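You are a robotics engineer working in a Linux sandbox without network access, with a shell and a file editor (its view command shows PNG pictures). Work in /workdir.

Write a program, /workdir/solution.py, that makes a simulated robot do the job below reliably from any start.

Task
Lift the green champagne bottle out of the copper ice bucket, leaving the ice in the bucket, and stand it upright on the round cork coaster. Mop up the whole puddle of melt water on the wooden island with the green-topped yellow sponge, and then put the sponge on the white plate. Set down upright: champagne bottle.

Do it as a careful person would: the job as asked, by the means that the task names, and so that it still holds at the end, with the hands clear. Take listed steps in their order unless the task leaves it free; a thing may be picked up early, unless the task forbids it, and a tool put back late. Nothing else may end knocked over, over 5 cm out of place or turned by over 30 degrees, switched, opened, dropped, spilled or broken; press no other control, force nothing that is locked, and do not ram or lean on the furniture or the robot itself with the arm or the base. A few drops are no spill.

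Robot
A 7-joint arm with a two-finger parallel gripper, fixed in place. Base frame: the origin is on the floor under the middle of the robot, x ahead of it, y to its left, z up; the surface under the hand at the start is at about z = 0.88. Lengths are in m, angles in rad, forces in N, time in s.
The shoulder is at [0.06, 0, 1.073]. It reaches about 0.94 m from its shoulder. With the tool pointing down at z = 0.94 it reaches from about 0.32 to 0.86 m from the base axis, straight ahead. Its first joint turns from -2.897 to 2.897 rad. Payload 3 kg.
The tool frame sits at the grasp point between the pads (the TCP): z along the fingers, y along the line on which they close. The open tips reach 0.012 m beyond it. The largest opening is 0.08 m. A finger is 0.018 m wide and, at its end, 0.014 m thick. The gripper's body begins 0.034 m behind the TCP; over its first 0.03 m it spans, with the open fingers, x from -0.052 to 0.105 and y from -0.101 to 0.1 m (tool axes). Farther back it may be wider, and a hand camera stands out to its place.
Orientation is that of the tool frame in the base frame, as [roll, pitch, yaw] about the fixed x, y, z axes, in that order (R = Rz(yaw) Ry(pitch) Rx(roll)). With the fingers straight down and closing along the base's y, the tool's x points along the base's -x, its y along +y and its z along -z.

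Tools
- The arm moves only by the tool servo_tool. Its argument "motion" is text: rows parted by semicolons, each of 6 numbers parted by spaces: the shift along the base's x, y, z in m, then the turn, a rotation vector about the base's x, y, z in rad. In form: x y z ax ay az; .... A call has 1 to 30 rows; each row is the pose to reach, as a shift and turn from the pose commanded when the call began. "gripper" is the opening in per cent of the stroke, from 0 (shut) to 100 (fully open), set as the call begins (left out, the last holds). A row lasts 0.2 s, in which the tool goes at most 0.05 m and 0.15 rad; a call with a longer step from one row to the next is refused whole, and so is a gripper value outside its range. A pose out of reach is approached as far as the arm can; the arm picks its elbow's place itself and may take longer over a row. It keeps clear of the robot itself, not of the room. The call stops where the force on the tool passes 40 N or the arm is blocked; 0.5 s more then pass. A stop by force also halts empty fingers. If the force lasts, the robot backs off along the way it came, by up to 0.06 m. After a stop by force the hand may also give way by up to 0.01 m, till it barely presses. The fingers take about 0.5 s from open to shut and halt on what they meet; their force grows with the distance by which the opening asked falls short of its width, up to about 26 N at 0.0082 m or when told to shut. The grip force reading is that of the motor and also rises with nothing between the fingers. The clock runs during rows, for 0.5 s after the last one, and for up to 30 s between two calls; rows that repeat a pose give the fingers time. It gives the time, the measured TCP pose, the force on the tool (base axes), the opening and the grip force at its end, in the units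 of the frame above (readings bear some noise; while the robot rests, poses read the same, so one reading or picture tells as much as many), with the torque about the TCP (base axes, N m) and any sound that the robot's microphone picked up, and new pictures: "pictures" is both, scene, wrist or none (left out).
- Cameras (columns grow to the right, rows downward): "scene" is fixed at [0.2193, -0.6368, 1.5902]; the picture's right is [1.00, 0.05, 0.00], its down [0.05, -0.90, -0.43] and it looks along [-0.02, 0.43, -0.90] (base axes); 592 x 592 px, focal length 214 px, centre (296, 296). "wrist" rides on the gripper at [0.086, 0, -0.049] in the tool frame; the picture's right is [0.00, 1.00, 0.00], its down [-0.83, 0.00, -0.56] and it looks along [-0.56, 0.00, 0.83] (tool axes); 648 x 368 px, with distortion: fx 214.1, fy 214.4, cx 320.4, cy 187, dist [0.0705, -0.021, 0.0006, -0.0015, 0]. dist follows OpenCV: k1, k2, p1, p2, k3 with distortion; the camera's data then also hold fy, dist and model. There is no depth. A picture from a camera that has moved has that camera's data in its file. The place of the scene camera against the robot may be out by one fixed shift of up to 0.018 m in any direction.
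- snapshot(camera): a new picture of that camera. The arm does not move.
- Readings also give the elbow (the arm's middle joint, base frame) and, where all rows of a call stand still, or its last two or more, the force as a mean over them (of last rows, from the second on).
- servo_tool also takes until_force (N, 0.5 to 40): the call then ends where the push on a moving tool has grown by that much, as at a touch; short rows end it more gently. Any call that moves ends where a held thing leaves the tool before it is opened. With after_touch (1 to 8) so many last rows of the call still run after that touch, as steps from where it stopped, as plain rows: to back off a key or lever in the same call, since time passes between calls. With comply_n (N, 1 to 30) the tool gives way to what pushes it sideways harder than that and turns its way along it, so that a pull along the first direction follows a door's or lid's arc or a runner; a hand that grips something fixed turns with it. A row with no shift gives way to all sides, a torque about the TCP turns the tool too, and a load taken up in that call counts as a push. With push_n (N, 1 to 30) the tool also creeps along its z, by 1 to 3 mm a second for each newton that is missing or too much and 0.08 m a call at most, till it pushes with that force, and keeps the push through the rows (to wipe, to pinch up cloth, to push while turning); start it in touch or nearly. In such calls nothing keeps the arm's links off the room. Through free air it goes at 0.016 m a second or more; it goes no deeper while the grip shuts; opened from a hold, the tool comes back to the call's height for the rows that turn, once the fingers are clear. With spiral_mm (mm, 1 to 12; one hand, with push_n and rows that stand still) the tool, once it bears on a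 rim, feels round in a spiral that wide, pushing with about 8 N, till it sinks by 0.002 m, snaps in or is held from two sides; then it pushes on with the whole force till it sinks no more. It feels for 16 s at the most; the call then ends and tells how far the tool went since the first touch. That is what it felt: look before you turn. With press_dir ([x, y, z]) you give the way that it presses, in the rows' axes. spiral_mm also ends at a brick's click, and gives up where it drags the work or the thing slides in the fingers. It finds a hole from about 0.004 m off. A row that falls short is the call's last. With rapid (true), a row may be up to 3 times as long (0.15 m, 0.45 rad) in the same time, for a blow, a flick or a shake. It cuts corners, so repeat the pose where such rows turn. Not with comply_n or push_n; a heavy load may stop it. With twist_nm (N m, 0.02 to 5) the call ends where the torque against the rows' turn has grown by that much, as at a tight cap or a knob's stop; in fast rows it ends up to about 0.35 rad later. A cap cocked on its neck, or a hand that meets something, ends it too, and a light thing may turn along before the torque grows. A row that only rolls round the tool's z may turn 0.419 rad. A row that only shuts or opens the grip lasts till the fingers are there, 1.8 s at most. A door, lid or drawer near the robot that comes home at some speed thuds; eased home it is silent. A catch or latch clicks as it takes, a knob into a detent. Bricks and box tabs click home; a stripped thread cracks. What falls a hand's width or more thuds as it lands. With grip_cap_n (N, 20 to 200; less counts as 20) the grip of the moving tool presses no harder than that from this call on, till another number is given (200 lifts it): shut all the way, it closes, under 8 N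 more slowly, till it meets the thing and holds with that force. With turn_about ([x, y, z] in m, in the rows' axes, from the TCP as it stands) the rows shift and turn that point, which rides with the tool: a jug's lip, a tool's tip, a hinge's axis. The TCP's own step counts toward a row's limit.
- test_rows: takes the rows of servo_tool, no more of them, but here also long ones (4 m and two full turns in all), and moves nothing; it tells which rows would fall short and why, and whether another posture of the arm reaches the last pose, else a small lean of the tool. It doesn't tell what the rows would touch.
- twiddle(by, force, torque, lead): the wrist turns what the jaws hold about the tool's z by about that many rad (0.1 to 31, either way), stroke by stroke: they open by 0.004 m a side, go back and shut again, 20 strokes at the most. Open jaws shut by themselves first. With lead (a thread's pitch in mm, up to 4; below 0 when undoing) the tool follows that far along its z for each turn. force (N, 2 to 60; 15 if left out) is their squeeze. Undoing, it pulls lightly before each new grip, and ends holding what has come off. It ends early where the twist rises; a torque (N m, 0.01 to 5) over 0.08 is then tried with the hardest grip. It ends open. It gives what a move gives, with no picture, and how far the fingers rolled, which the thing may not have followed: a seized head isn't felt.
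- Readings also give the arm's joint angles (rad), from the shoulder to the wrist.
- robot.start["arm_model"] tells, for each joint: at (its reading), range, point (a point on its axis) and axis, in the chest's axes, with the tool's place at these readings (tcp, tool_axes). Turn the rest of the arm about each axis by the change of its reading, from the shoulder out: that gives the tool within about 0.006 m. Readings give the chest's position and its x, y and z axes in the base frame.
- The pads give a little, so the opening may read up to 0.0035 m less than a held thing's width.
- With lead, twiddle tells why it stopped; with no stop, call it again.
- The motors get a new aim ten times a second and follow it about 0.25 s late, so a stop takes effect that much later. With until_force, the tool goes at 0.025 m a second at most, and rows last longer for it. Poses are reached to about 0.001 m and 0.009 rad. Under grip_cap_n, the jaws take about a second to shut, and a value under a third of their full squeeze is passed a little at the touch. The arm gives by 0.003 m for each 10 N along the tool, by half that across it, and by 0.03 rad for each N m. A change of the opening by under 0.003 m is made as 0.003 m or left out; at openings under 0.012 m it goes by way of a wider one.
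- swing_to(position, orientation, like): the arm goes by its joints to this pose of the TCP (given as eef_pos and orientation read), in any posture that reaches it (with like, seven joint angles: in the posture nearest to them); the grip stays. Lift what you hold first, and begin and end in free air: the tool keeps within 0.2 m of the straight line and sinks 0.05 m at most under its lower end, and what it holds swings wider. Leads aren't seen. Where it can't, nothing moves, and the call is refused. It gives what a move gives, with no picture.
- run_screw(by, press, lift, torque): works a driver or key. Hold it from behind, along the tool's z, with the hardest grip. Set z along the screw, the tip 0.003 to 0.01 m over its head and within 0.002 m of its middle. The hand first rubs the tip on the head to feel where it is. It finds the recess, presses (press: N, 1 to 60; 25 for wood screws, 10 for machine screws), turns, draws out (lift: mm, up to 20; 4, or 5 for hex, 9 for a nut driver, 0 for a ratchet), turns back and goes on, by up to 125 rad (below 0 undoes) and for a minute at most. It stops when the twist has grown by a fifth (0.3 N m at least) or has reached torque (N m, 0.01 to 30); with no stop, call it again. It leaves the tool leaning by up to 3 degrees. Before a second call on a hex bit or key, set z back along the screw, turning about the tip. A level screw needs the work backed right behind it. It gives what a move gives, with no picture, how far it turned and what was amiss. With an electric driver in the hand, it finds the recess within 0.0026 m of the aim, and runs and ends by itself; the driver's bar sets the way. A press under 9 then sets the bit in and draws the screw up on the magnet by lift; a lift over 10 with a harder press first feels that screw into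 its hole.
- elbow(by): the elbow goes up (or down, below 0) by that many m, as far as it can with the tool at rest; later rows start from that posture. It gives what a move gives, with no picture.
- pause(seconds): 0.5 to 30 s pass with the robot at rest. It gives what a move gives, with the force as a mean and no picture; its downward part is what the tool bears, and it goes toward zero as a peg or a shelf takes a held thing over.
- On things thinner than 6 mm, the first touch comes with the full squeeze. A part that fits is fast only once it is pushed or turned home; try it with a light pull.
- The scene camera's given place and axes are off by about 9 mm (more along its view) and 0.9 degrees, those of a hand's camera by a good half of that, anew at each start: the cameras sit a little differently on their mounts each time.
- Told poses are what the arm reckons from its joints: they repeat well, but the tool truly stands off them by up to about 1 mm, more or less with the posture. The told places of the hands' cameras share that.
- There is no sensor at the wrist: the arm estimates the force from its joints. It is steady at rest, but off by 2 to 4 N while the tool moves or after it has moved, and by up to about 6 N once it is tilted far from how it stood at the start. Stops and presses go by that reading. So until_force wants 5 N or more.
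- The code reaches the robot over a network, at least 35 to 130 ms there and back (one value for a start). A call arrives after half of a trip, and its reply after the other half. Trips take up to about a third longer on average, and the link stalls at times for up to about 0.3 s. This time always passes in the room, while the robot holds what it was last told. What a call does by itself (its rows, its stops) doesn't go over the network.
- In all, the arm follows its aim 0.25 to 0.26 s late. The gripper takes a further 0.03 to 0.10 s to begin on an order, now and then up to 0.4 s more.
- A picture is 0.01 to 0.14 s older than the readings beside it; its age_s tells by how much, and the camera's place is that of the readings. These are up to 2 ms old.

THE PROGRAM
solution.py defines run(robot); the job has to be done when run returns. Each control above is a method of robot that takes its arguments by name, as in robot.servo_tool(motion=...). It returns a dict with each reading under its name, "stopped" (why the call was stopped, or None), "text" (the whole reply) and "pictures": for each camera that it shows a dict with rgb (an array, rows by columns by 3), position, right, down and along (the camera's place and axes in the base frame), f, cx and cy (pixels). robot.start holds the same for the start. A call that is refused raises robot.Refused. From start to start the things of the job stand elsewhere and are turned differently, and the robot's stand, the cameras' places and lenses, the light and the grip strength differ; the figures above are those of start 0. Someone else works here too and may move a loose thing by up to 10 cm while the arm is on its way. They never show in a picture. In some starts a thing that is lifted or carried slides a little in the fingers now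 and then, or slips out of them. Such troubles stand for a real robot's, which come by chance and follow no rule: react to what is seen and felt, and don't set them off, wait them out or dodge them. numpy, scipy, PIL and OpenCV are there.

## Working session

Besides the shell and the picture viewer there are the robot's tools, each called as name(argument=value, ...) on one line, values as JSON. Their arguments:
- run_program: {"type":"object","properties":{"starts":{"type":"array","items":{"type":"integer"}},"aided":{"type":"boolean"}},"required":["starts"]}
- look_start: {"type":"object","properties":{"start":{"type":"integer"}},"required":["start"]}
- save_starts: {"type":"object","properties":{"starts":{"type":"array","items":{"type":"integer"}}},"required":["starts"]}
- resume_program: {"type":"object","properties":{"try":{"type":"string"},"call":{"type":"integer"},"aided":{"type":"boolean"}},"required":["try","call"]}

Start 0 reads:
time_s: 0.0
eef_pos: [0.4795, -0.2423, 1.3015]
orientation: [3.14, 0.0, 3.142]
ft_force: [0.0, 0.0, 0.0]
torque: [0.0, 0.0, 0.0]
gripper_width: 0.0802
grasp_force: 0.0
joint angles: [-0.421, -0.197, -0.089, 1.696, -0.016, 1.642, -0.51]
elbow: [0.0742, -0.014, 1.399]
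chest position: [-0.0, -0.0, 1.0731]
chest axes: [[1.0, -0.0002, 0.0], [0.0002, 1.0, 0.0], [0.0, 0.0, 1.0]]
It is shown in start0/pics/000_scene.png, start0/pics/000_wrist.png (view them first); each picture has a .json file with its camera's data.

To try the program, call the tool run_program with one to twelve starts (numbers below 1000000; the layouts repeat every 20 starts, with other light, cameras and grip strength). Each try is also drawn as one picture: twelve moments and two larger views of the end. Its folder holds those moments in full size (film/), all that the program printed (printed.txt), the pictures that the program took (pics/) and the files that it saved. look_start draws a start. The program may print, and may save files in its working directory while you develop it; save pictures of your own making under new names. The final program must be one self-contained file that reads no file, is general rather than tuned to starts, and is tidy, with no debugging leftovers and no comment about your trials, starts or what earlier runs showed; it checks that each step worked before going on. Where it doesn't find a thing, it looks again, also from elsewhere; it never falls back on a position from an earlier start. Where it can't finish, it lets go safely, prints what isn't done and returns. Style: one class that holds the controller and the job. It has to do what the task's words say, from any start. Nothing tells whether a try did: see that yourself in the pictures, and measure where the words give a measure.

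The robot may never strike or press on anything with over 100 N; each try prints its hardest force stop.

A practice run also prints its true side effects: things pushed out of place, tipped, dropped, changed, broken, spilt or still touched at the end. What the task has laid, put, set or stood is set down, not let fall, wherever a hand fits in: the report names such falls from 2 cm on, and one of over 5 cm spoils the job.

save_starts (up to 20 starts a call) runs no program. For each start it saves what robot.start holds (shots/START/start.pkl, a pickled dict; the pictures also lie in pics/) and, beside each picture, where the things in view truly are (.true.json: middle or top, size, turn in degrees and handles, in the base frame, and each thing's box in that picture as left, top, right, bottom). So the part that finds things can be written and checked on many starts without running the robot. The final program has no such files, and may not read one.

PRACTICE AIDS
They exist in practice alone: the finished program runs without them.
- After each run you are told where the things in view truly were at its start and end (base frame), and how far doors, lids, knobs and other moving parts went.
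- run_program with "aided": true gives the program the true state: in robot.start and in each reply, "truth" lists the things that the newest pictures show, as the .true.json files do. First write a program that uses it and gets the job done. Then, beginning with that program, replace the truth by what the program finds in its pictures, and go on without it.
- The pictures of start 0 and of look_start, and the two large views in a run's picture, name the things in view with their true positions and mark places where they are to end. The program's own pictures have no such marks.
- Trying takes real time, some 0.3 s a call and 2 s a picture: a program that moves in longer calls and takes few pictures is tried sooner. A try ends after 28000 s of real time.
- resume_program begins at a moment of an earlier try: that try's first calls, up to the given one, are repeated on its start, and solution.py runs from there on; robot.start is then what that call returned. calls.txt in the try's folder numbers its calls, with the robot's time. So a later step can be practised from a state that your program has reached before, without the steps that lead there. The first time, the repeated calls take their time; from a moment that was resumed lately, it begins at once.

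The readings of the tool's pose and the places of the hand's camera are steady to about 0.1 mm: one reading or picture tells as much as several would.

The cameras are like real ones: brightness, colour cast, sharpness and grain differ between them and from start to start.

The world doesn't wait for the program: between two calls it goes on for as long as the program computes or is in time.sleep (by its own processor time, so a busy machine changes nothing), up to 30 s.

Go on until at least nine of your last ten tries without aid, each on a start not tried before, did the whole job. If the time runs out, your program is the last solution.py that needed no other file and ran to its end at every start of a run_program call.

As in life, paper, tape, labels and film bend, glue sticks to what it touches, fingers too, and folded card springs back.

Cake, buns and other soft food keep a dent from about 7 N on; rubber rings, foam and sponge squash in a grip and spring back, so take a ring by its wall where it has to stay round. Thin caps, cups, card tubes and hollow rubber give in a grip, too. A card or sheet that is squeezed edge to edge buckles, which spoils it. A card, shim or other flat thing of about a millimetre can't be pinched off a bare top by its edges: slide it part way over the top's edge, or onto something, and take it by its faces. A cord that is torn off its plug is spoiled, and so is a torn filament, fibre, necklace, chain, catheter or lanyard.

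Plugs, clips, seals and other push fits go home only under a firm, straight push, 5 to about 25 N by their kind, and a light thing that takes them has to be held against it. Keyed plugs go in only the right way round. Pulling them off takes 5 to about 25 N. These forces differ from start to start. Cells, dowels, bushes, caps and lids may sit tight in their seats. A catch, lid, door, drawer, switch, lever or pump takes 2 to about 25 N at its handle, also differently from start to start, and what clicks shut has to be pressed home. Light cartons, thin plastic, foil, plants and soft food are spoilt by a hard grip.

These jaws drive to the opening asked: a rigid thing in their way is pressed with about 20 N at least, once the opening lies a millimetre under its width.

```bash
cd /workdir; ls -laR . | head -50; cat start0/pics/*.json; nproc; free -g; python -c "import cv2, scipy, numpy, sys; print(cv2.__version__, scipy.__version__, numpy.__version__, sys.version)"; pip list 2>/dev/null
```

```text
.:
total 16
drwxr-xr-x  4 agent agent 4096 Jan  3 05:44 .
drwxr-xr-x 22 root  root  4096 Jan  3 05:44 ..
drwxr-xr-x  2 agent agent 4096 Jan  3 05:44 pics
drwxr-xr-x  3 agent agent 4096 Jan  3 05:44 start0

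./pics:
total 8
drwxr-xr-x 2 agent agent 4096 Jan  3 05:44 .
drwxr-xr-x 4 agent agent 4096 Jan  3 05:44 ..

./start0:
total 12
drwxr-xr-x 3 agent agent 4096 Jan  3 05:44 .
drwxr-xr-x 4 agent agent 4096 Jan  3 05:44 ..
drwxr-xr-x 2 agent agent 4096 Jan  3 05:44 pics

./start0/pics:
total 880
drwxr-xr-x 2 agent agent   4096 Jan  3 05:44 .
drwxr-xr-x 3 agent agent   4096 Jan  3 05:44 ..
-rw-r--r-- 1 agent agent    197 Jan  1  1970 000_scene.json
-rw-r--r-- 1 agent agent 534181 Jan  1  1970 000_scene.png
-rw-r--r-- 1 agent agent    273 Jan  1  1970 000_wrist.json
-rw-r--r-- 1 agent agent 347814 Jan  1  1970 000_wrist.png
{"position": [0.2193, -0.6368, 1.5902], "right": [0.9987, 0.0514, 0.0], "down": [0.0464, -0.902, -0.4293], "along": [-0.0221, 0.4287, -0.9032], "f": 213.8, "cx": 296.0, "cy": 296.0, "age_s": 0.127}{"position": [0.3932, -0.2421, 1.3515], "right": [-0.0017, 1.0, -0.0002], "down": [0.827, 0.0016, 0.5623], "along": [0.5622, 0.0009, -0.827], "f": 214.1, "cx": 320.4, "cy": 187.0, "fy": 214.4, "dist": [0.0705, -0.021, 0.0006, -0.0015, 0], "model": "radial", "age_s": 0.127}2
               total        used        free      shared  buff/cache   available
Mem:               3           0           3           0           0           3
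Swap:              0           0           0
4.12.0 1.16.1 2.3.5 3.13.15 (main, Aug  5 2026, 12:25:43) [GCC 15.3.0]
```

View /workdir/start0/pics/000_scene.png

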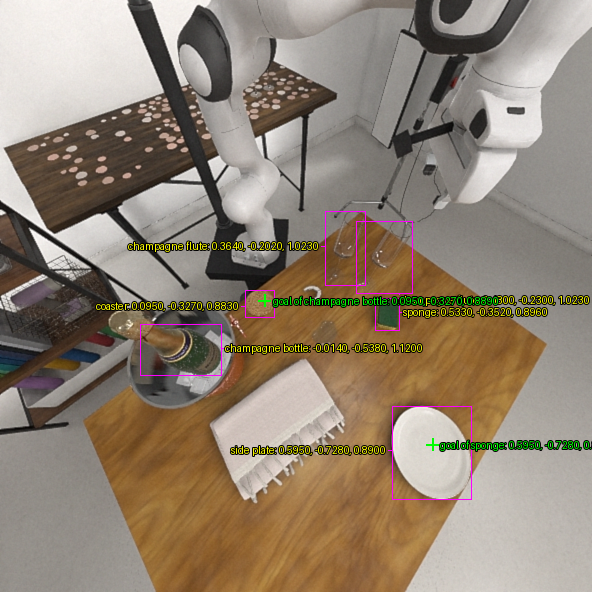

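View /workdir/start0/pics/000_wrist.png

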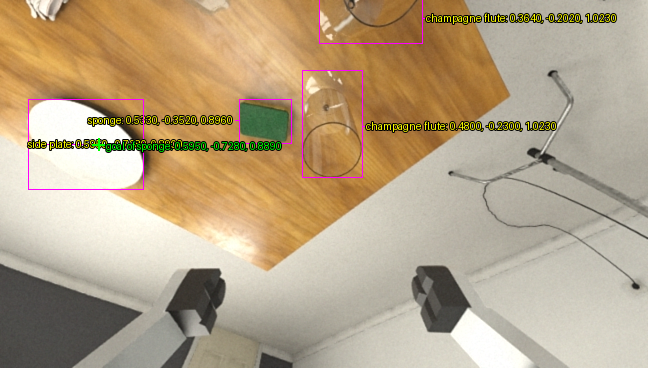

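save_starts(starts=[0,1,2,3,4,5,6,7,8,9,10,11,12,13,14,15,16,17,18,19])

```text
shots/0: start.pkl, pics/000_scene.true.json, pics/000_wrist.true.json
shots/1: start.pkl, pics/000_scene.true.json, pics/000_wrist.true.json
shots/2: start.pkl, pics/000_scene.true.json, pics/000_wrist.true.json
shots/3: start.pkl, pics/000_scene.true.json, pics/000_wrist.true.json
shots/4: start.pkl, pics/000_scene.true.json, pics/000_wrist.true.json
shots/5: start.pkl, pics/000_scene.true.json, pics/000_wrist.true.json
shots/6: start.pkl, pics/000_scene.true.json, pics/000_wrist.true.json
shots/7: start.pkl, pics/000_scene.true.json, pics/000_wrist.true.json
shots/8: start.pkl, pics/000_scene.true.json, pics/000_wrist.true.json
shots/9: start.pkl, pics/000_scene.true.json, pics/000_wrist.true.json
shots/10: start.pkl, pics/000_scene.true.json, pics/000_wrist.true.json
shots/11: start.pkl, pics/000_scene.true.json, pics/000_wrist.true.json
shots/12: start.pkl, pics/000_scene.true.json, pics/000_wrist.true.json
shots/13: start.pkl, pics/000_scene.true.json, pics/000_wrist.true.json
shots/14: start.pkl, pics/000_scene.true.json, pics/000_wrist.true.json
shots/15: start.pkl, pics/000_scene.true.json, pics/000_wrist.true.json
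shots/16: start.pkl, pics/000_scene.true.json, pics/000_wrist.true.json
shots/17: start.pkl, pics/000_scene.true.json, pics/000_wrist.true.json
shots/18: start.pkl, pics/000_scene.true.json, pics/000_wrist.true.json
shots/19: start.pkl, pics/000_scene.true.json, pics/000_wrist.true.json
```

```bash
cd /workdir; ls -R shots/0; cat shots/0/pics/000_scene.true.json; echo; cat shots/0/pics/000_wrist.true.json; python -c "
import pickle
d=pickle.load(open('shots/0/start.pkl','rb'))
for k,v in d.items():
    if k=='pictures':
        for c,p in v.items():
            print(c,{a:(b if a!='rgb' else (b.shape,b.dtype)) for a,b in p.items()})
    else: print(k,v)
"
```

```text
shots/0:
pics
start.pkl

shots/0/pics:
000_scene.json
000_scene.png
000_scene.true.json
000_wrist.json
000_wrist.png
000_wrist.true.json
{"time_s": 0.0, "things": [{"name": "champagne bottle", "centre": [-0.014, -0.538, 1.12], "size": [0.088, 0.088, 0.3], "yaw": 45.0, "tilt": 0, "foot_top_z": [0.97, 1.27], "box": [140, 324, 221, 375]}, {"name": "coaster", "centre": [0.095, -0.327, 0.883], "size": [0.1, 0.1, 0.006], "yaw": -130.0, "tilt": 0, "foot_top_z": [0.88, 0.886], "box": [245, 290, 274, 317]}, {"name": "sponge", "centre": [0.533, -0.352, 0.896], "corners": [[0.512, -0.303, 0.883], [0.495, -0.391, 0.897], [0.554, -0.402, 0.883], [0.571, -0.314, 0.883]], "top_z": 0.912, "box": [375, 298, 399, 330]}, {"name": "side plate", "centre": [0.595, -0.728, 0.89], "size": [0.2, 0.197, 0.02], "yaw": -111.0, "tilt": 0, "foot_top_z": [0.88, 0.9], "box": [392, 406, 471, 499]}, {"name": "champagne flute", "centre": [0.48, -0.23, 1.023], "size": [0.074, 0.074, 0.286], "yaw": 45.0, "tilt": 0, "foot_top_z": [0.88, 1.166], "box": [356, 221, 412, 293]}, {"name": "champagne flute", "centre": [0.364, -0.202, 1.023], "size":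 [0.074, 0.074, 0.286], "yaw": 45.0, "tilt": 0, "foot_top_z": [0.88, 1.166], "box": [325, 211, 365, 285]}]}
{"time_s": 0.0, "things": [{"name": "champagne bottle", "centre": [-0.014, -0.538, 1.12], "size": [0.088, 0.088, 0.3], "yaw": 45.0, "tilt": 0, "foot_top_z": [0.97, 1.27]}, {"name": "coaster", "centre": [0.095, -0.327, 0.883], "size": [0.1, 0.1, 0.006], "yaw": -130.0, "tilt": 0, "foot_top_z": [0.88, 0.886]}, {"name": "sponge", "centre": [0.533, -0.352, 0.896], "corners": [[0.512, -0.303, 0.883], [0.495, -0.391, 0.897], [0.554, -0.402, 0.883], [0.571, -0.314, 0.883]], "top_z": 0.912, "box": [239, 99, 291, 143]}, {"name": "side plate", "centre": [0.595, -0.728, 0.89], "size": [0.2, 0.197, 0.02], "yaw": -111.0, "tilt": 0, "foot_top_z": [0.88, 0.9], "box": [28, 99, 143, 189]}, {"name": "champagne flute", "centre": [0.48, -0.23, 1.023], "size": [0.074, 0.074, 0.286], "yaw": 45.0, "tilt": 0, "foot_top_z": [0.88, 1.166], "box": [302, 70, 362, 177]}, {"name": "champagne flute", "centre": [0.364, -0.202, 1.023], "size": [0.074, 0.074, 0.286], "yaw": 45.0, "tilt": 0, "foot_top_z": [0.88, 1.166], "box": [319, -8, 422, 43]}]}stopped None
text time_s: 0.0
eef_pos: [0.4795, -0.2423, 1.3015]
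orientation: [3.14, 0.0, 3.142]
ft_force: [0.0, 0.0, 0.0]
torque: [0.0, 0.0, 0.0]
gripper_width: 0.0802
grasp_force: 0.0
joint angles: [-0.421, -0.197, -0.089, 1.696, -0.016, 1.642, -0.51]
elbow: [0.0742, -0.014, 1.399]
chest position: [-0.0, -0.0, 1.0731]
chest axes: [[1.0, -0.0002, 0.0], [0.0002, 1.0, 0.0], [0.0, 0.0, 1.0]]
time_s 0.0
eef_pos [0.4795, -0.2423, 1.3015]
orientation [3.14, 0.0, 3.142]
ft_force [0.0, 0.0, 0.0]
torque [0.0, 0.0, 0.0]
gripper_width 0.0802
grasp_force 0.0
joint angles [-0.421, -0.197, -0.089, 1.696, -0.016, 1.642, -0.51]
elbow [0.0742, -0.014, 1.399]
chest position [-0.0, -0.0, 1.0731]
chest axes [[1.0, -0.0002, 0.0], [0.0002, 1.0, 0.0], [0.0, 0.0, 1.0]]
scene {'position': array([ 0.2193, -0.6368,  1.5902]), 'right': array([0.9987, 0.0514, 0.    ]), 'down': array([ 0.0464, -0.902 , -0.4293]), 'along': array([-0.0221,  0.4287, -0.9032]), 'f': 213.8, 'cx': 296.0, 'cy': 296.0, 'age_s': 0.127, 'rgb': ((592, 592, 3), dtype('uint8'))}
wrist {'position': array([ 0.3932, -0.2421,  1.3515]), 'right': array([-1.7e-03,  1.0e+00, -2.0e-04]), 'down': array([0.827 , 0.0016, 0.5623]), 'along': array([ 0.5622,  0.0009, -0.827 ]), 'f': 214.1, 'cx': 320.4, 'cy': 187.0, 'fy': 214.4, 'dist': array([ 0.0705, -0.021 ,  0.0006, -0.0015,  0.    ]), 'model': 'radial', 'age_s': 0.127, 'rgb': ((368, 648, 3), dtype('uint8'))}
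arm_model {'at': [-0.42115, -0.19722, -0.08866, 1.69629, -0.01588, 1.64201, -0.50999], 'range': [[-2.86234, 2.86234], [-1.72788, 1.72788], [-2.86234, 2.86234], [0.10472, 3.03687], [-2.86234, 2.86234], [-0.57596, 3.12414], [-3.64774, 2.07694]], 'point': [[0.06, 0.0, 0.0], [0.06, 0.0, 0.0], [0.0035, 0.0253, 0.3099], [0.074, -0.0143, 0.326], [0.4026, -0.1995, 0.4355], [0.4026, -0.1995, 0.4355], [0.4795, -0.2422, 0.3285]], 'axis': [[0.0, 0.0, 1.0], [0.4089, 0.9126, 0.0], [-0.1789, 0.0801, 0.9806], [0.4865, 0.8735, 0.0174], [0.8708, -0.4865, 0.071], [0.4876, 0.8731, 0.0016], [0.0006, 0.0015, -1.0]], 'slides': [False, False, False, False, False, False, False], 'tcp': [0.4796, -0.2421, 0.2285], 'tool_axes': [[-1.0, -0.0006, -0.0006], [-0.0006, 1.0, 0.0015], [0.0006, 0.0015, -1.0]]}
```

```bash
cd /workdir; cat > dump.py <<'E'
import pickle,json,numpy as np
for s in range(20):
    d=pickle.load(open(f'shots/{s}/start.pkl','rb'))
    t=json.load(open(f'shots/{s}/pics/000_scene.true.json'))['things']
    print(s,d['eef_pos'],d['orientation'],d['chest position'],d['scene']['position'],d['scene']['along'],d['scene']['f'],d['scene']['rgb'].shape, d['wrist']['f'])
    for x in t: print('    ',x['name'],x['centre'],x.get('size'),x.get('yaw'),x.get('tilt'),x.get('foot_top_z'),x.get('top_z'))
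E
python dump.py
python -c "
import pickle,numpy as np
from PIL import Image
for k in range(5):
    ims=[pickle.load(open(f'shots/{s}/start.pkl','rb'))['scene']['rgb'] for s in range(4*k,4*k+4)]
    Image.fromarray(np.vstack([np.hstack(ims[:2]),np.hstack(ims[2:])])).save(f'pics/m{k}.png')
"
```

```text
Traceback (most recent call last):
  File "/workdir/dump.py", line 5, in <module>
    print(s,d['eef_pos'],d['orientation'],d['chest position'],d['scene']['position'],d['scene']['along'],d['scene']['f'],d['scene']['rgb'].shape, d['wrist']['f'])
                                                              ~^^^^^^^^^
KeyError: 'scene'
Traceback (most recent call last):
  File "<string>", line 5, in <module>
    ims=[pickle.load(open(f'shots/{s}/start.pkl','rb'))['scene']['rgb'] for s in range(4*k,4*k+4)]
         ~~~~~~~~~~~~~~~~~~~~~~~~~~~~~~~~~~~~~~~~~~~~~~^^^^^^^^^
KeyError: 'scene'
```

View /workdir/pics/m0.png

```text
The path /workdir/pics/m0.png does not exist. Please provide a valid path.
```

```bash
cd /workdir; sed -i "s/d\['scene'\]/d['pictures']['scene']/g; s/d\['wrist'\]/d['pictures']['wrist']/g" dump.py
python dump.py
python -c "
import pickle,numpy as np
from PIL import Image
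for k in range(5):
    ims=[pickle.load(open(f'shots/{s}/start.pkl','rb'))['pictures']['scene']['rgb'] for s in range(4*k,4*k+4)]
    Image.fromarray(np.vstack([np.hstack(ims[:2]),np.hstack(ims[2:])])).save(f'pics/m{k}.png')
"
```

```text
0 [0.4795, -0.2423, 1.3015] [3.14, 0.0, 3.142] [-0.0, -0.0, 1.0731] [ 0.2193 -0.6368  1.5902] [-0.0221  0.4287 -0.9032] 213.8 (592, 592, 3) 214.1
     champagne bottle [-0.014, -0.538, 1.12] [0.088, 0.088, 0.3] 45.0 0 [0.97, 1.27] None
     coaster [0.095, -0.327, 0.883] [0.1, 0.1, 0.006] -130.0 0 [0.88, 0.886] None
     sponge [0.533, -0.352, 0.896] None None None None 0.912
     side plate [0.595, -0.728, 0.89] [0.2, 0.197, 0.02] -111.0 0 [0.88, 0.9] None
     champagne flute [0.48, -0.23, 1.023] [0.074, 0.074, 0.286] 45.0 0 [0.88, 1.166] None
     champagne flute [0.364, -0.202, 1.023] [0.074, 0.074, 0.286] 45.0 0 [0.88, 1.166] None
1 [0.539, 0.1116, 1.3122] [-3.142, 0.0, -3.14] [-0.0001, -0.0001, 1.0729] [0.2339 0.4938 1.5912] [ 0.451  -0.2014 -0.8695] 215.0 (592, 592, 3) 214.1
     champagne bottle [0.467, 0.128, 1.12] [0.088, 0.088, 0.3] 135.0 0 [0.97, 1.27] None
     coaster [0.136, 0.36, 0.883] [0.1, 0.1, 0.006] -137.0 0 [0.88, 0.886] None
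     sponge [0.371, 0.808, 0.896] None None None None 0.912
     side plate [0.669, 0.643, 0.89] [0.2, 0.197, 0.02] -36.0 0 [0.88, 0.9] None
     foil hood [0.47, 0.132, 1.273] [0.04, 0.048, 0.043] 135.0 0 [1.251, 1.294] None
     right bucket ring handle [0.391, 0.218, 1.033] None None None None None
     copper ice bucket [0.47, 0.126, 0.993] [0.261, 0.224, 0.225] 131.0 0 [0.88, 1.105] None
     ice cube [0.516, 0.083, 0.948] [0.035, 0.036, 0.043] 170.0 6 [0.925, 0.972] None
     ice cube [0.534, 0.116, 0.937] [0.036, 0.036, 0.035] -10.0 90 [0.919, 0.955] None
     ice cube [0.458, 0.066, 0.948] [0.036, 0.036, 0.043] -125.0 0 [0.927, 0.97] None
     ice cube [0.41, 0.125, 0.948] [0.035, 0.036, 0.043] -124.0 0 [0.927, 0.97] None
     ice cube [0.416, 0.164, 0.948] [0.037, 0.036, 0.043] -124.0 0 [0.927, 0.97] None
     ice cube [0.425, 0.084, 0.936] [0.036, 0.035, 0.035] 144.0 90 [0.919, 0.954] None
     ice cube [0.499, 0.077, 0.905] [0.035, 0.036, 0.043] 174.0 0 [0.884, 0.927] None
     ice cube [0.42, 0.091, 0.901] [0.035, 0.035, 0.043] -147.0 90 [0.884, 0.919] None
2 [-0.0549, 0.4846, 1.2284] [-3.141, 0.0, -3.142] [0.0001, 0.0, 1.073] [0.3962 0.4913 1.5887] [-0.1232 -0.2827 -0.9513] 208.0 (592, 592, 3) 214.1
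     champagne bottle [0.64, 0.37, 1.12] [0.088, 0.088, 0.3] -180.0 0 [0.97, 1.27] None
     coaster [0.373, 0.317, 0.883] [0.1, 0.1, 0.006] 128.0 0 [0.88, 0.886] None
     sponge [0.267, 0.678, 0.896] None None None None 0.912
     side plate [0.172, 0.896, 0.89] [0.2, 0.197, 0.02] 79.0 0 [0.88, 0.9] None
     champagne flute [0.073, 0.502, 1.023] [0.074, 0.074, 0.286] -180.0 0 [0.88, 1.166] None
     champagne flute [0.135, 0.401, 1.023] [0.074, 0.074, 0.286] -180.0 0 [0.88, 1.166] None
3 [0.3495, 0.3446, 1.2521] [-3.141, 0.0, 3.142] [-0.0002, -0.0001, 1.0732] [0.0597 0.6434 1.5895] [ 0.314  -0.2159 -0.9245] 220.1 (592, 592, 3) 214.1
     champagne bottle [0.54, 0.37, 1.12] [0.088, 0.088, 0.3] -180.0 0 [0.97, 1.27] None
     coaster [0.317, 0.36, 0.883] [0.1, 0.1, 0.006] -45.0 0 [0.88, 0.886] None
     sponge [0.035, 0.654, 0.896] None None None None 0.912
     side plate [0.014, 0.873, 0.89] [0.2, 0.197, 0.02] 16.0 0 [0.88, 0.9] None
     foil hood [0.539, 0.376, 1.273] [0.04, 0.048, 0.043] -180.0 0 [1.251, 1.294] None
     right bucket ring handle [0.422, 0.38, 1.033] None None None None None
     copper ice bucket [0.543, 0.372, 0.993] [0.261, 0.224, 0.225] 176.0 0 [0.88, 1.105] None
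     champagne flute [0.035, 0.401, 1.023] [0.074, 0.074, 0.286] -180.0 0 [0.88, 1.166] None
     ice cube [0.577, 0.321, 0.948] [0.036, 0.036, 0.043] -80.0 0 [0.927, 0.97] None
     foil cutter [0.152, 0.41, 0.886] [0.056, 0.035, 0.011] -20.0 0 [0.88, 0.891] None
     foil cutter jaw [0.138, 0.384, 0.886] None None None None None
4 [0.4462, 0.0531, 1.291] [-3.141, 0.0, 3.141] [0.0001, -0.0001, 1.0731] [ 0.2378 -0.4797  1.6031] [ 0.5756  0.6593 -0.4837] 296.2 (592, 592, 3) 214.1
     champagne bottle [0.679, -0.085, 1.12] [0.088, 0.088, 0.3] 135.0 0 [0.97, 1.27] None
     coaster [0.455, 0.057, 0.883] [0.1, 0.1, 0.006] -7.0 0 [0.88, 0.886] None
     sponge [0.497, 0.535, 0.896] None None None None 0.912
     side plate [0.701, 0.485, 0.89] [0.2, 0.197, 0.02] 19.0 0 [0.88, 0.9] None
     foil hood [0.682, -0.08, 1.273] [0.04, 0.048, 0.043] 135.0 0 [1.251, 1.294] None
     right bucket ring handle [0.603, 0.006, 1.033] None None None None None
     champagne flute [0.344, 0.294, 1.023] [0.074, 0.074, 0.286] 135.0 0 [0.88, 1.166] None
     copper ice bucket [0.683, -0.086, 0.993] [0.261, 0.224, 0.225] 131.0 0 [0.88, 1.105] None
     foil cutter jaw [0.404, 0.209, 0.886] None None None None None
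     champagne flute [0.371, 0.409, 1.023] [0.074, 0.074, 0.286] 135.0 0 [0.88, 1.166] None
     foil cutter [0.433, 0.218, 0.886] [0.056, 0.035, 0.011] -65.0 0 [0.88, 0.891] None
5 [0.283, 0.26, 1.252] [-3.14, -0.001, -3.141] [0.0, 0.0, 1.0731] [0.222  0.637  1.5901] [ 0.0655 -0.4223 -0.9041] 198.7 (592, 592, 3) 214.1
     champagne bottle [0.64, 0.37, 1.12] [0.088, 0.088, 0.3] -180.0 0 [0.97, 1.27] None
     coaster [0.404, 0.35, 0.883] [0.1, 0.1, 0.006] 96.0 0 [0.88, 0.886] None
     sponge [0.014, 0.658, 0.896] None None None None 0.912
     side plate [0.285, 0.855, 0.89] [0.2, 0.197, 0.02] 75.0 0 [0.88, 0.9] None
     champagne flute [0.135, 0.401, 1.023] [0.074, 0.074, 0.286] -180.0 0 [0.88, 1.166] None
     right bucket ring handle [0.522, 0.38, 1.033] None None None None None
     foil hood [0.639, 0.376, 1.273] [0.04, 0.048, 0.043] -180.0 0 [1.251, 1.294] None
     champagne flute [0.073, 0.502, 1.023] [0.074, 0.074, 0.286] -180.0 0 [0.88, 1.166] None
     foil cutter jaw [0.238, 0.384, 0.886] None None None None None
     foil cutter [0.252, 0.41, 0.886] [0.056, 0.035, 0.011] -20.0 0 [0.88, 0.891] None
6 [0.4215, 0.1229, 1.2674] [3.141, 0.0, 3.141] [-0.0, -0.0001, 1.0728] [0.0619 0.6365 1.593 ] [ 0.3872 -0.4371 -0.8118] 219.1 (592, 592, 3) 214.1
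     champagne bottle [0.59, 0.37, 1.12] [0.088, 0.088, 0.3] -180.0 0 [0.97, 1.27] None
     coaster [0.346, 0.395, 0.883] [0.1, 0.1, 0.006] -147.0 0 [0.88, 0.886] None
     sponge [0.156, 0.582, 0.896] None None None None 0.912
     side plate [0.164, 0.795, 0.89] [0.2, 0.197, 0.02] -142.0 0 [0.88, 0.9] None
     foil hood [0.589, 0.376, 1.273] [0.04, 0.048, 0.043] -180.0 0 [1.251, 1.294] None
     right bucket ring handle [0.472, 0.38, 1.033] None None None None None
     copper ice bucket [0.593, 0.372, 0.993] [0.261, 0.224, 0.225] 176.0 0 [0.88, 1.105] None
7 [0.2979, -0.3242, 1.2502] [3.141, 0.0, 3.141] [-0.0, 0.0002, 1.0731] [0.0637 0.6251 1.446 ] [ 0.4441 -0.8067 -0.3899] 241.0 (592, 592, 3) 214.1
     champagne bottle [0.37, -0.39, 1.12] [0.088, 0.088, 0.3] 90.0 0 [0.97, 1.27] None
     coaster [0.351, -0.163, 0.883] [0.1, 0.1, 0.006] -16.0 0 [0.88, 0.886] None
     sponge [0.647, 0.268, 0.896] None None None None 0.912
     side plate [0.898, 0.121, 0.89] [0.2, 0.197, 0.02] 45.0 0 [0.88, 0.9] None
     foil hood [0.376, -0.389, 1.273] [0.04, 0.048, 0.043] 90.0 0 [1.251, 1.294] None
     right bucket ring handle [0.38, -0.272, 1.033] None None None None None
     copper ice bucket [0.372, -0.393, 0.993] [0.261, 0.224, 0.225] 86.0 0 [0.88, 1.105] None
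     ice cube [0.329, -0.351, 0.948] [0.035, 0.036, 0.043] -169.0 0 [0.927, 0.97] None
     ice cube [0.36, -0.328, 0.948] [0.037, 0.036, 0.043] -169.0 0 [0.927, 0.97] None
     ice cube [0.351, -0.383, 0.948] [0.036, 0.035, 0.043] -170.0 0 [0.927, 0.97] None
     ice cube [0.321, -0.427, 0.948] [0.036, 0.036, 0.043] -170.0 0 [0.927, 0.97] None
     ice cube [0.355, -0.418, 0.948] [0.035, 0.035, 0.043] -170.0 0 [0.927, 0.97] None
     ice cube [0.31, -0.391, 0.936] [0.036, 0.035, 0.035] 99.0 90 [0.919, 0.954] None
     ice cube [0.404, -0.337, 0.944] [0.035, 0.037, 0.035] 155.0 0 [0.927, 0.962] None
     ice cube [0.374, -0.457, 0.948] [0.035, 0.036, 0.043] 125.0 6 [0.925, 0.972] None
     ice cube [0.379, -0.336, 0.905] [0.035, 0.035, 0.043] 127.0 0 [0.884, 0.927] None
8 [0.1777, 0.3788, 1.2967] [-3.142, 0.0, -3.141] [-0.0, -0.0001, 1.0728] [0.3965 0.4906 1.5889] [-0.1159 -0.3048 -0.9453] 204.2 (592, 592, 3) 214.1
     champagne bottle [0.54, 0.37, 1.12] [0.088, 0.088, 0.3] -180.0 0 [0.97, 1.27] None
     coaster [0.317, 0.388, 0.883] [0.1, 0.1, 0.006] -156.0 0 [0.88, 0.886] None
     sponge [0.242, 0.659, 0.896] None None None None 0.912
     side plate [0.158, 0.875, 0.89] [0.2, 0.197, 0.02] -155.0 0 [0.88, 0.9] None
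     champagne flute [0.035, 0.401, 1.023] [0.074, 0.074, 0.286] -180.0 0 [0.88, 1.166] None
     champagne flute [-0.027, 0.502, 1.023] [0.074, 0.074, 0.286] -180.0 0 [0.88, 1.166] None
     right bucket ring handle [0.422, 0.38, 1.033] None None None None None
     foil hood [0.539, 0.376, 1.273] [0.04, 0.048, 0.043] -180.0 0 [1.251, 1.294] None
     foil cutter jaw [0.138, 0.384, 0.886] None None None None None
     foil cutter [0.152, 0.41, 0.886] [0.056, 0.035, 0.011] -20.0 0 [0.88, 0.891] None
9 [0.4932, 0.1995, 1.3417] [-3.141, 0.0, -3.14] [-0.0, 0.0001, 1.073] [ 0.2366 -0.4893  1.5944] [ 0.5393  0.346  -0.7677] 234.7 (592, 592, 3) 214.1
     champagne bottle [0.42, -0.59, 1.12] [0.088, 0.088, 0.3] 90.0 0 [0.97, 1.27] None
     coaster [0.439, -0.309, 0.883] [0.1, 0.1, 0.006] -174.0 0 [0.88, 0.886] None
     sponge [0.672, 0.082, 0.896] None None None None 0.912
     side plate [0.946, -0.137, 0.89] [0.2, 0.197, 0.02] 56.0 0 [0.88, 0.9] None
     champagne flute [0.552, -0.023, 1.023] [0.074, 0.074, 0.286] 90.0 0 [0.88, 1.166] None
     champagne flute [0.451, -0.085, 1.023] [0.074, 0.074, 0.286] 90.0 0 [0.88, 1.166] None
10 [0.0986, 0.4751, 1.3444] [3.14, 0.002, 3.14] [0.0, 0.0001, 1.073] [0.3952 0.4929 1.5884] [-0.1532 -0.2314 -0.9607] 222.5 (592, 592, 3) 214.1
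     champagne bottle [0.59, 0.37, 1.12] [0.088, 0.088, 0.3] -180.0 0 [0.97, 1.27] None
     coaster [0.328, 0.298, 0.883] [0.1, 0.1, 0.006] 17.0 0 [0.88, 0.886] None
     sponge [0.292, 0.668, 0.896] None None None None 0.912
     side plate [0.078, 0.804, 0.89] [0.2, 0.197, 0.02] 39.0 0 [0.88, 0.9] None
     champagne flute [0.085, 0.401, 1.023] [0.074, 0.074, 0.286] -180.0 0 [0.88, 1.166] None
     champagne flute [0.023, 0.502, 1.023] [0.074, 0.074, 0.286] -180.0 0 [0.88, 1.166] None
11 [0.4252, -0.0759, 1.2918] [3.142, 0.0, 3.141] [0.0001, -0.0001, 1.0732] [0.0598 0.6238 1.4453] [ 0.3187 -0.854  -0.4113] 226.1 (592, 592, 3) 214.1
     champagne bottle [0.37, -0.39, 1.12] [0.088, 0.088, 0.3] 90.0 0 [0.97, 1.27] None
     coaster [0.411, -0.152, 0.883] [0.1, 0.1, 0.006] 171.0 0 [0.88, 0.886] None
     sponge [0.802, 0.128, 0.896] None None None None 0.912
     side plate [0.922, -0.104, 0.89] [0.2, 0.197, 0.02] 61.0 0 [0.88, 0.9] None
     champagne flute [0.401, 0.115, 1.023] [0.074, 0.074, 0.286] 90.0 0 [0.88, 1.166] None
     foil hood [0.376, -0.389, 1.273] [0.04, 0.048, 0.043] 90.0 0 [1.251, 1.294] None
     right bucket ring handle [0.38, -0.272, 1.033] None None None None None
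     champagne flute [0.502, 0.177, 1.023] [0.074, 0.074, 0.286] 90.0 0 [0.88, 1.166] None
     foil cutter [0.41, -0.002, 0.886] [0.056, 0.035, 0.011] -110.0 0 [0.88, 0.891] None
     foil cutter jaw [0.384, 0.012, 0.886] None None None None None
     copper ice bucket [0.372, -0.393, 0.993] [0.261, 0.224, 0.225] 86.0 0 [0.88, 1.105] None
12 [-0.0285, 0.4747, 1.2287] [3.141, 0.0, -3.141] [0.0001, -0.0001, 1.0729] [0.3976 0.506  1.5879] [-0.0779  0.1963 -0.9774] 198.4 (592, 592, 3) 214.1
     champagne bottle [0.64, 0.42, 1.12] [0.088, 0.088, 0.3] -180.0 0 [0.97, 1.27] None
     coaster [0.407, 0.418, 0.883] [0.1, 0.1, 0.006] 31.0 0 [0.88, 0.886] None
     sponge [0.172, 0.651, 0.896] None None None None 0.912
     side plate [0.097, 0.91, 0.89] [0.2, 0.197, 0.02] 103.0 0 [0.88, 0.9] None
     champagne flute [0.073, 0.552, 1.023] [0.074, 0.074, 0.286] -180.0 0 [0.88, 1.166] None
     champagne flute [0.135, 0.451, 1.023] [0.074, 0.074, 0.286] -180.0 0 [0.88, 1.166] None
     foil cutter jaw [0.238, 0.434, 0.886] None None None None None
     foil cutter [0.252, 0.46, 0.886] [0.056, 0.035, 0.011] -20.0 0 [0.88, 0.891] None
13 [0.4086, 0.3131, 1.3043] [3.141, 0.0, -3.141] [0.0, -0.0001, 1.0731] [0.4016 0.4981 1.5873] [ 0.0512 -0.0601 -0.9969] 209.2 (592, 592, 3) 214.1
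     champagne bottle [0.59, 0.42, 1.12] [0.088, 0.088, 0.3] -180.0 0 [0.97, 1.27] None
     coaster [0.313, 0.442, 0.883] [0.1, 0.1, 0.006] 86.0 0 [0.88, 0.886] None
     sponge [0.339, 0.771, 0.896] None None None None 0.912
     side plate [0.145, 0.908, 0.89] [0.2, 0.197, 0.02] 112.0 0 [0.88, 0.9] None
     foil hood [0.589, 0.426, 1.273] [0.04, 0.048, 0.043] -180.0 0 [1.251, 1.294] None
     right bucket ring handle [0.472, 0.43, 1.033] None None None None None
     ice cube [0.528, 0.41, 0.948] [0.037, 0.036, 0.043] -79.0 0 [0.927, 0.97] None
     copper ice bucket [0.593, 0.422, 0.993] [0.261, 0.224, 0.225] 176.0 0 [0.88, 1.105] None
     ice cube [0.551, 0.379, 0.948] [0.035, 0.036, 0.043] -79.0 0 [0.927, 0.97] None
     ice cube [0.537, 0.454, 0.944] [0.035, 0.037, 0.035] -115.0 0 [0.927, 0.962] None
     ice cube [0.591, 0.36, 0.936] [0.036, 0.035, 0.035] -171.0 90 [0.919, 0.954] None
     ice cube [0.627, 0.371, 0.948] [0.036, 0.036, 0.043] -80.0 0 [0.927, 0.97] None
     champagne flute [0.085, 0.451, 1.023] [0.074, 0.074, 0.286] -180.0 0 [0.88, 1.166] None
     ice cube [0.574, 0.438, 0.905] [0.036, 0.036, 0.043] -143.0 0 [0.884, 0.927] None
     ice cube [0.605, 0.482, 0.937] [0.037, 0.036, 0.035] 170.0 90 [0.919, 0.955] None
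14 [0.2404, 0.2961, 1.3095] [3.142, 0.0, 3.141] [0.0, 0.0001, 1.0729] [ 0.2325 -0.4753  1.6045] [ 0.4069  0.8012 -0.4387] 284.1 (592, 592, 3) 214.1
     champagne bottle [0.715, -0.12, 1.12] [0.088, 0.088, 0.3] 135.0 0 [0.97, 1.27] None
     coaster [0.436, 0.085, 0.883] [0.1, 0.1, 0.006] 43.0 0 [0.88, 0.886] None
     sponge [0.561, 0.487, 0.896] None None None None 0.912
     side plate [0.73, 0.606, 0.89] [0.2, 0.197, 0.02] 117.0 0 [0.88, 0.9] None
     champagne flute [0.379, 0.258, 1.023] [0.074, 0.074, 0.286] 135.0 0 [0.88, 1.166] None
     champagne flute [0.407, 0.374, 1.023] [0.074, 0.074, 0.286] 135.0 0 [0.88, 1.166] None
15 [0.3434, 0.2412, 1.3172] [-3.142, 0.0, -3.141] [-0.0001, -0.0001, 1.073] [0.4004 0.4851 1.5911] [ 0.0135 -0.4824 -0.8758] 242.1 (592, 592, 3) 214.1
     champagne bottle [0.679, -0.155, 1.12] [0.088, 0.088, 0.3] 135.0 0 [0.97, 1.27] None
     coaster [0.45, -0.028, 0.883] [0.1, 0.1, 0.006] -103.0 0 [0.88, 0.886] None
     sponge [0.433, 0.46, 0.896] None None None None 0.912
     side plate [0.701, 0.482, 0.89] [0.2, 0.197, 0.02] -160.0 0 [0.88, 0.9] None
     champagne flute [0.344, 0.223, 1.023] [0.074, 0.074, 0.286] 135.0 0 [0.88, 1.166] None
     champagne flute [0.371, 0.338, 1.023] [0.074, 0.074, 0.286] 135.0 0 [0.88, 1.166] None
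     foil cutter jaw [0.404, 0.138, 0.886] None None None None None
     foil cutter [0.433, 0.147, 0.886] [0.056, 0.035, 0.011] -65.0 0 [0.88, 0.891] None
16 [0.2563, 0.4672, 1.288] [-3.14, 0.0, 3.14] [0.0, 0.0001, 1.0728] [0.3981 0.6333 1.5922] [-0.0634 -0.5414 -0.8384] 249.8 (592, 592, 3) 214.1
     champagne bottle [0.679, -0.155, 1.12] [0.088, 0.088, 0.3] 135.0 0 [0.97, 1.27] None
     coaster [0.482, -0.021, 0.883] [0.1, 0.1, 0.006] -127.0 0 [0.88, 0.886] None
     sponge [0.389, 0.52, 0.896] None None None None 0.912
     side plate [0.723, 0.592, 0.89] [0.2, 0.197, 0.02] -50.0 0 [0.88, 0.9] None
     champagne flute [0.371, 0.338, 1.023] [0.074, 0.074, 0.286] 135.0 0 [0.88, 1.166] None
     champagne flute [0.344, 0.223, 1.023] [0.074, 0.074, 0.286] 135.0 0 [0.88, 1.166] None
17 [0.0717, 0.3737, 1.346] [-3.141, 0.0, 3.14] [0.0001, 0.0, 1.073] [ 0.3947 -0.6199  1.4544] [-0.173   0.9779 -0.1177] 245.7 (592, 592, 3) 214.1
     champagne bottle [0.64, 0.42, 1.12] [0.088, 0.088, 0.3] 180.0 0 [0.97, 1.27] None
     coaster [0.417, 0.366, 0.883] [0.1, 0.1, 0.006] -34.0 0 [0.88, 0.886] None
     sponge [0.368, 0.743, 0.896] None None None None 0.912
     side plate [0.154, 0.883, 0.89] [0.2, 0.197, 0.02] 48.0 0 [0.88, 0.9] None
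     champagne flute [0.136, 0.451, 1.023] [0.074, 0.074, 0.286] 180.0 0 [0.88, 1.166] None
     champagne flute [0.074, 0.552, 1.023] [0.074, 0.074, 0.286] 180.0 0 [0.88, 1.166] None
18 [-0.0299, 0.4434, 1.2682] [-3.141, 0.0, 3.142] [-0.0, 0.0001, 1.0731] [0.3872 0.6448 1.5905] [-0.4166 -0.1673 -0.8935] 198.4 (592, 592, 3) 214.1
     champagne bottle [0.64, 0.37, 1.12] [0.088, 0.088, 0.3] -180.0 0 [0.97, 1.27] None
     coaster [0.412, 0.375, 0.883] [0.1, 0.1, 0.006] 108.0 0 [0.88, 0.886] None
     sponge [0.008, 0.735, 0.896] None None None None 0.912
     side plate [0.236, 0.885, 0.89] [0.2, 0.197, 0.02] -171.0 0 [0.88, 0.9] None
     champagne flute [0.073, 0.502, 1.023] [0.074, 0.074, 0.286] -180.0 0 [0.88, 1.166] None
     champagne flute [0.135, 0.401, 1.023] [0.074, 0.074, 0.286] -180.0 0 [0.88, 1.166] None
19 [0.4025, 0.2708, 1.3364] [-3.142, 0.0, 3.142] [-0.0, -0.0, 1.073] [0.2332 0.6243 1.4475] [ 0.4276 -0.8373 -0.3408] 270.6 (592, 592, 3) 214.1
     champagne bottle [0.37, -0.39, 1.12] [0.088, 0.088, 0.3] 90.0 0 [0.97, 1.27] None
     coaster [0.307, -0.137, 0.883] [0.1, 0.1, 0.006] 23.0 0 [0.88, 0.886] None
     sponge [0.702, 0.253, 0.896] None None None None 0.912
     side plate [0.939, -0.099, 0.89] [0.2, 0.197, 0.02] -65.0 0 [0.88, 0.9] None
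     champagne flute [0.502, 0.177, 1.023] [0.074, 0.074, 0.286] 90.0 0 [0.88, 1.166] None
     champagne flute [0.401, 0.115, 1.023] [0.074, 0.074, 0.286] 90.0 0 [0.88, 1.166] None
```

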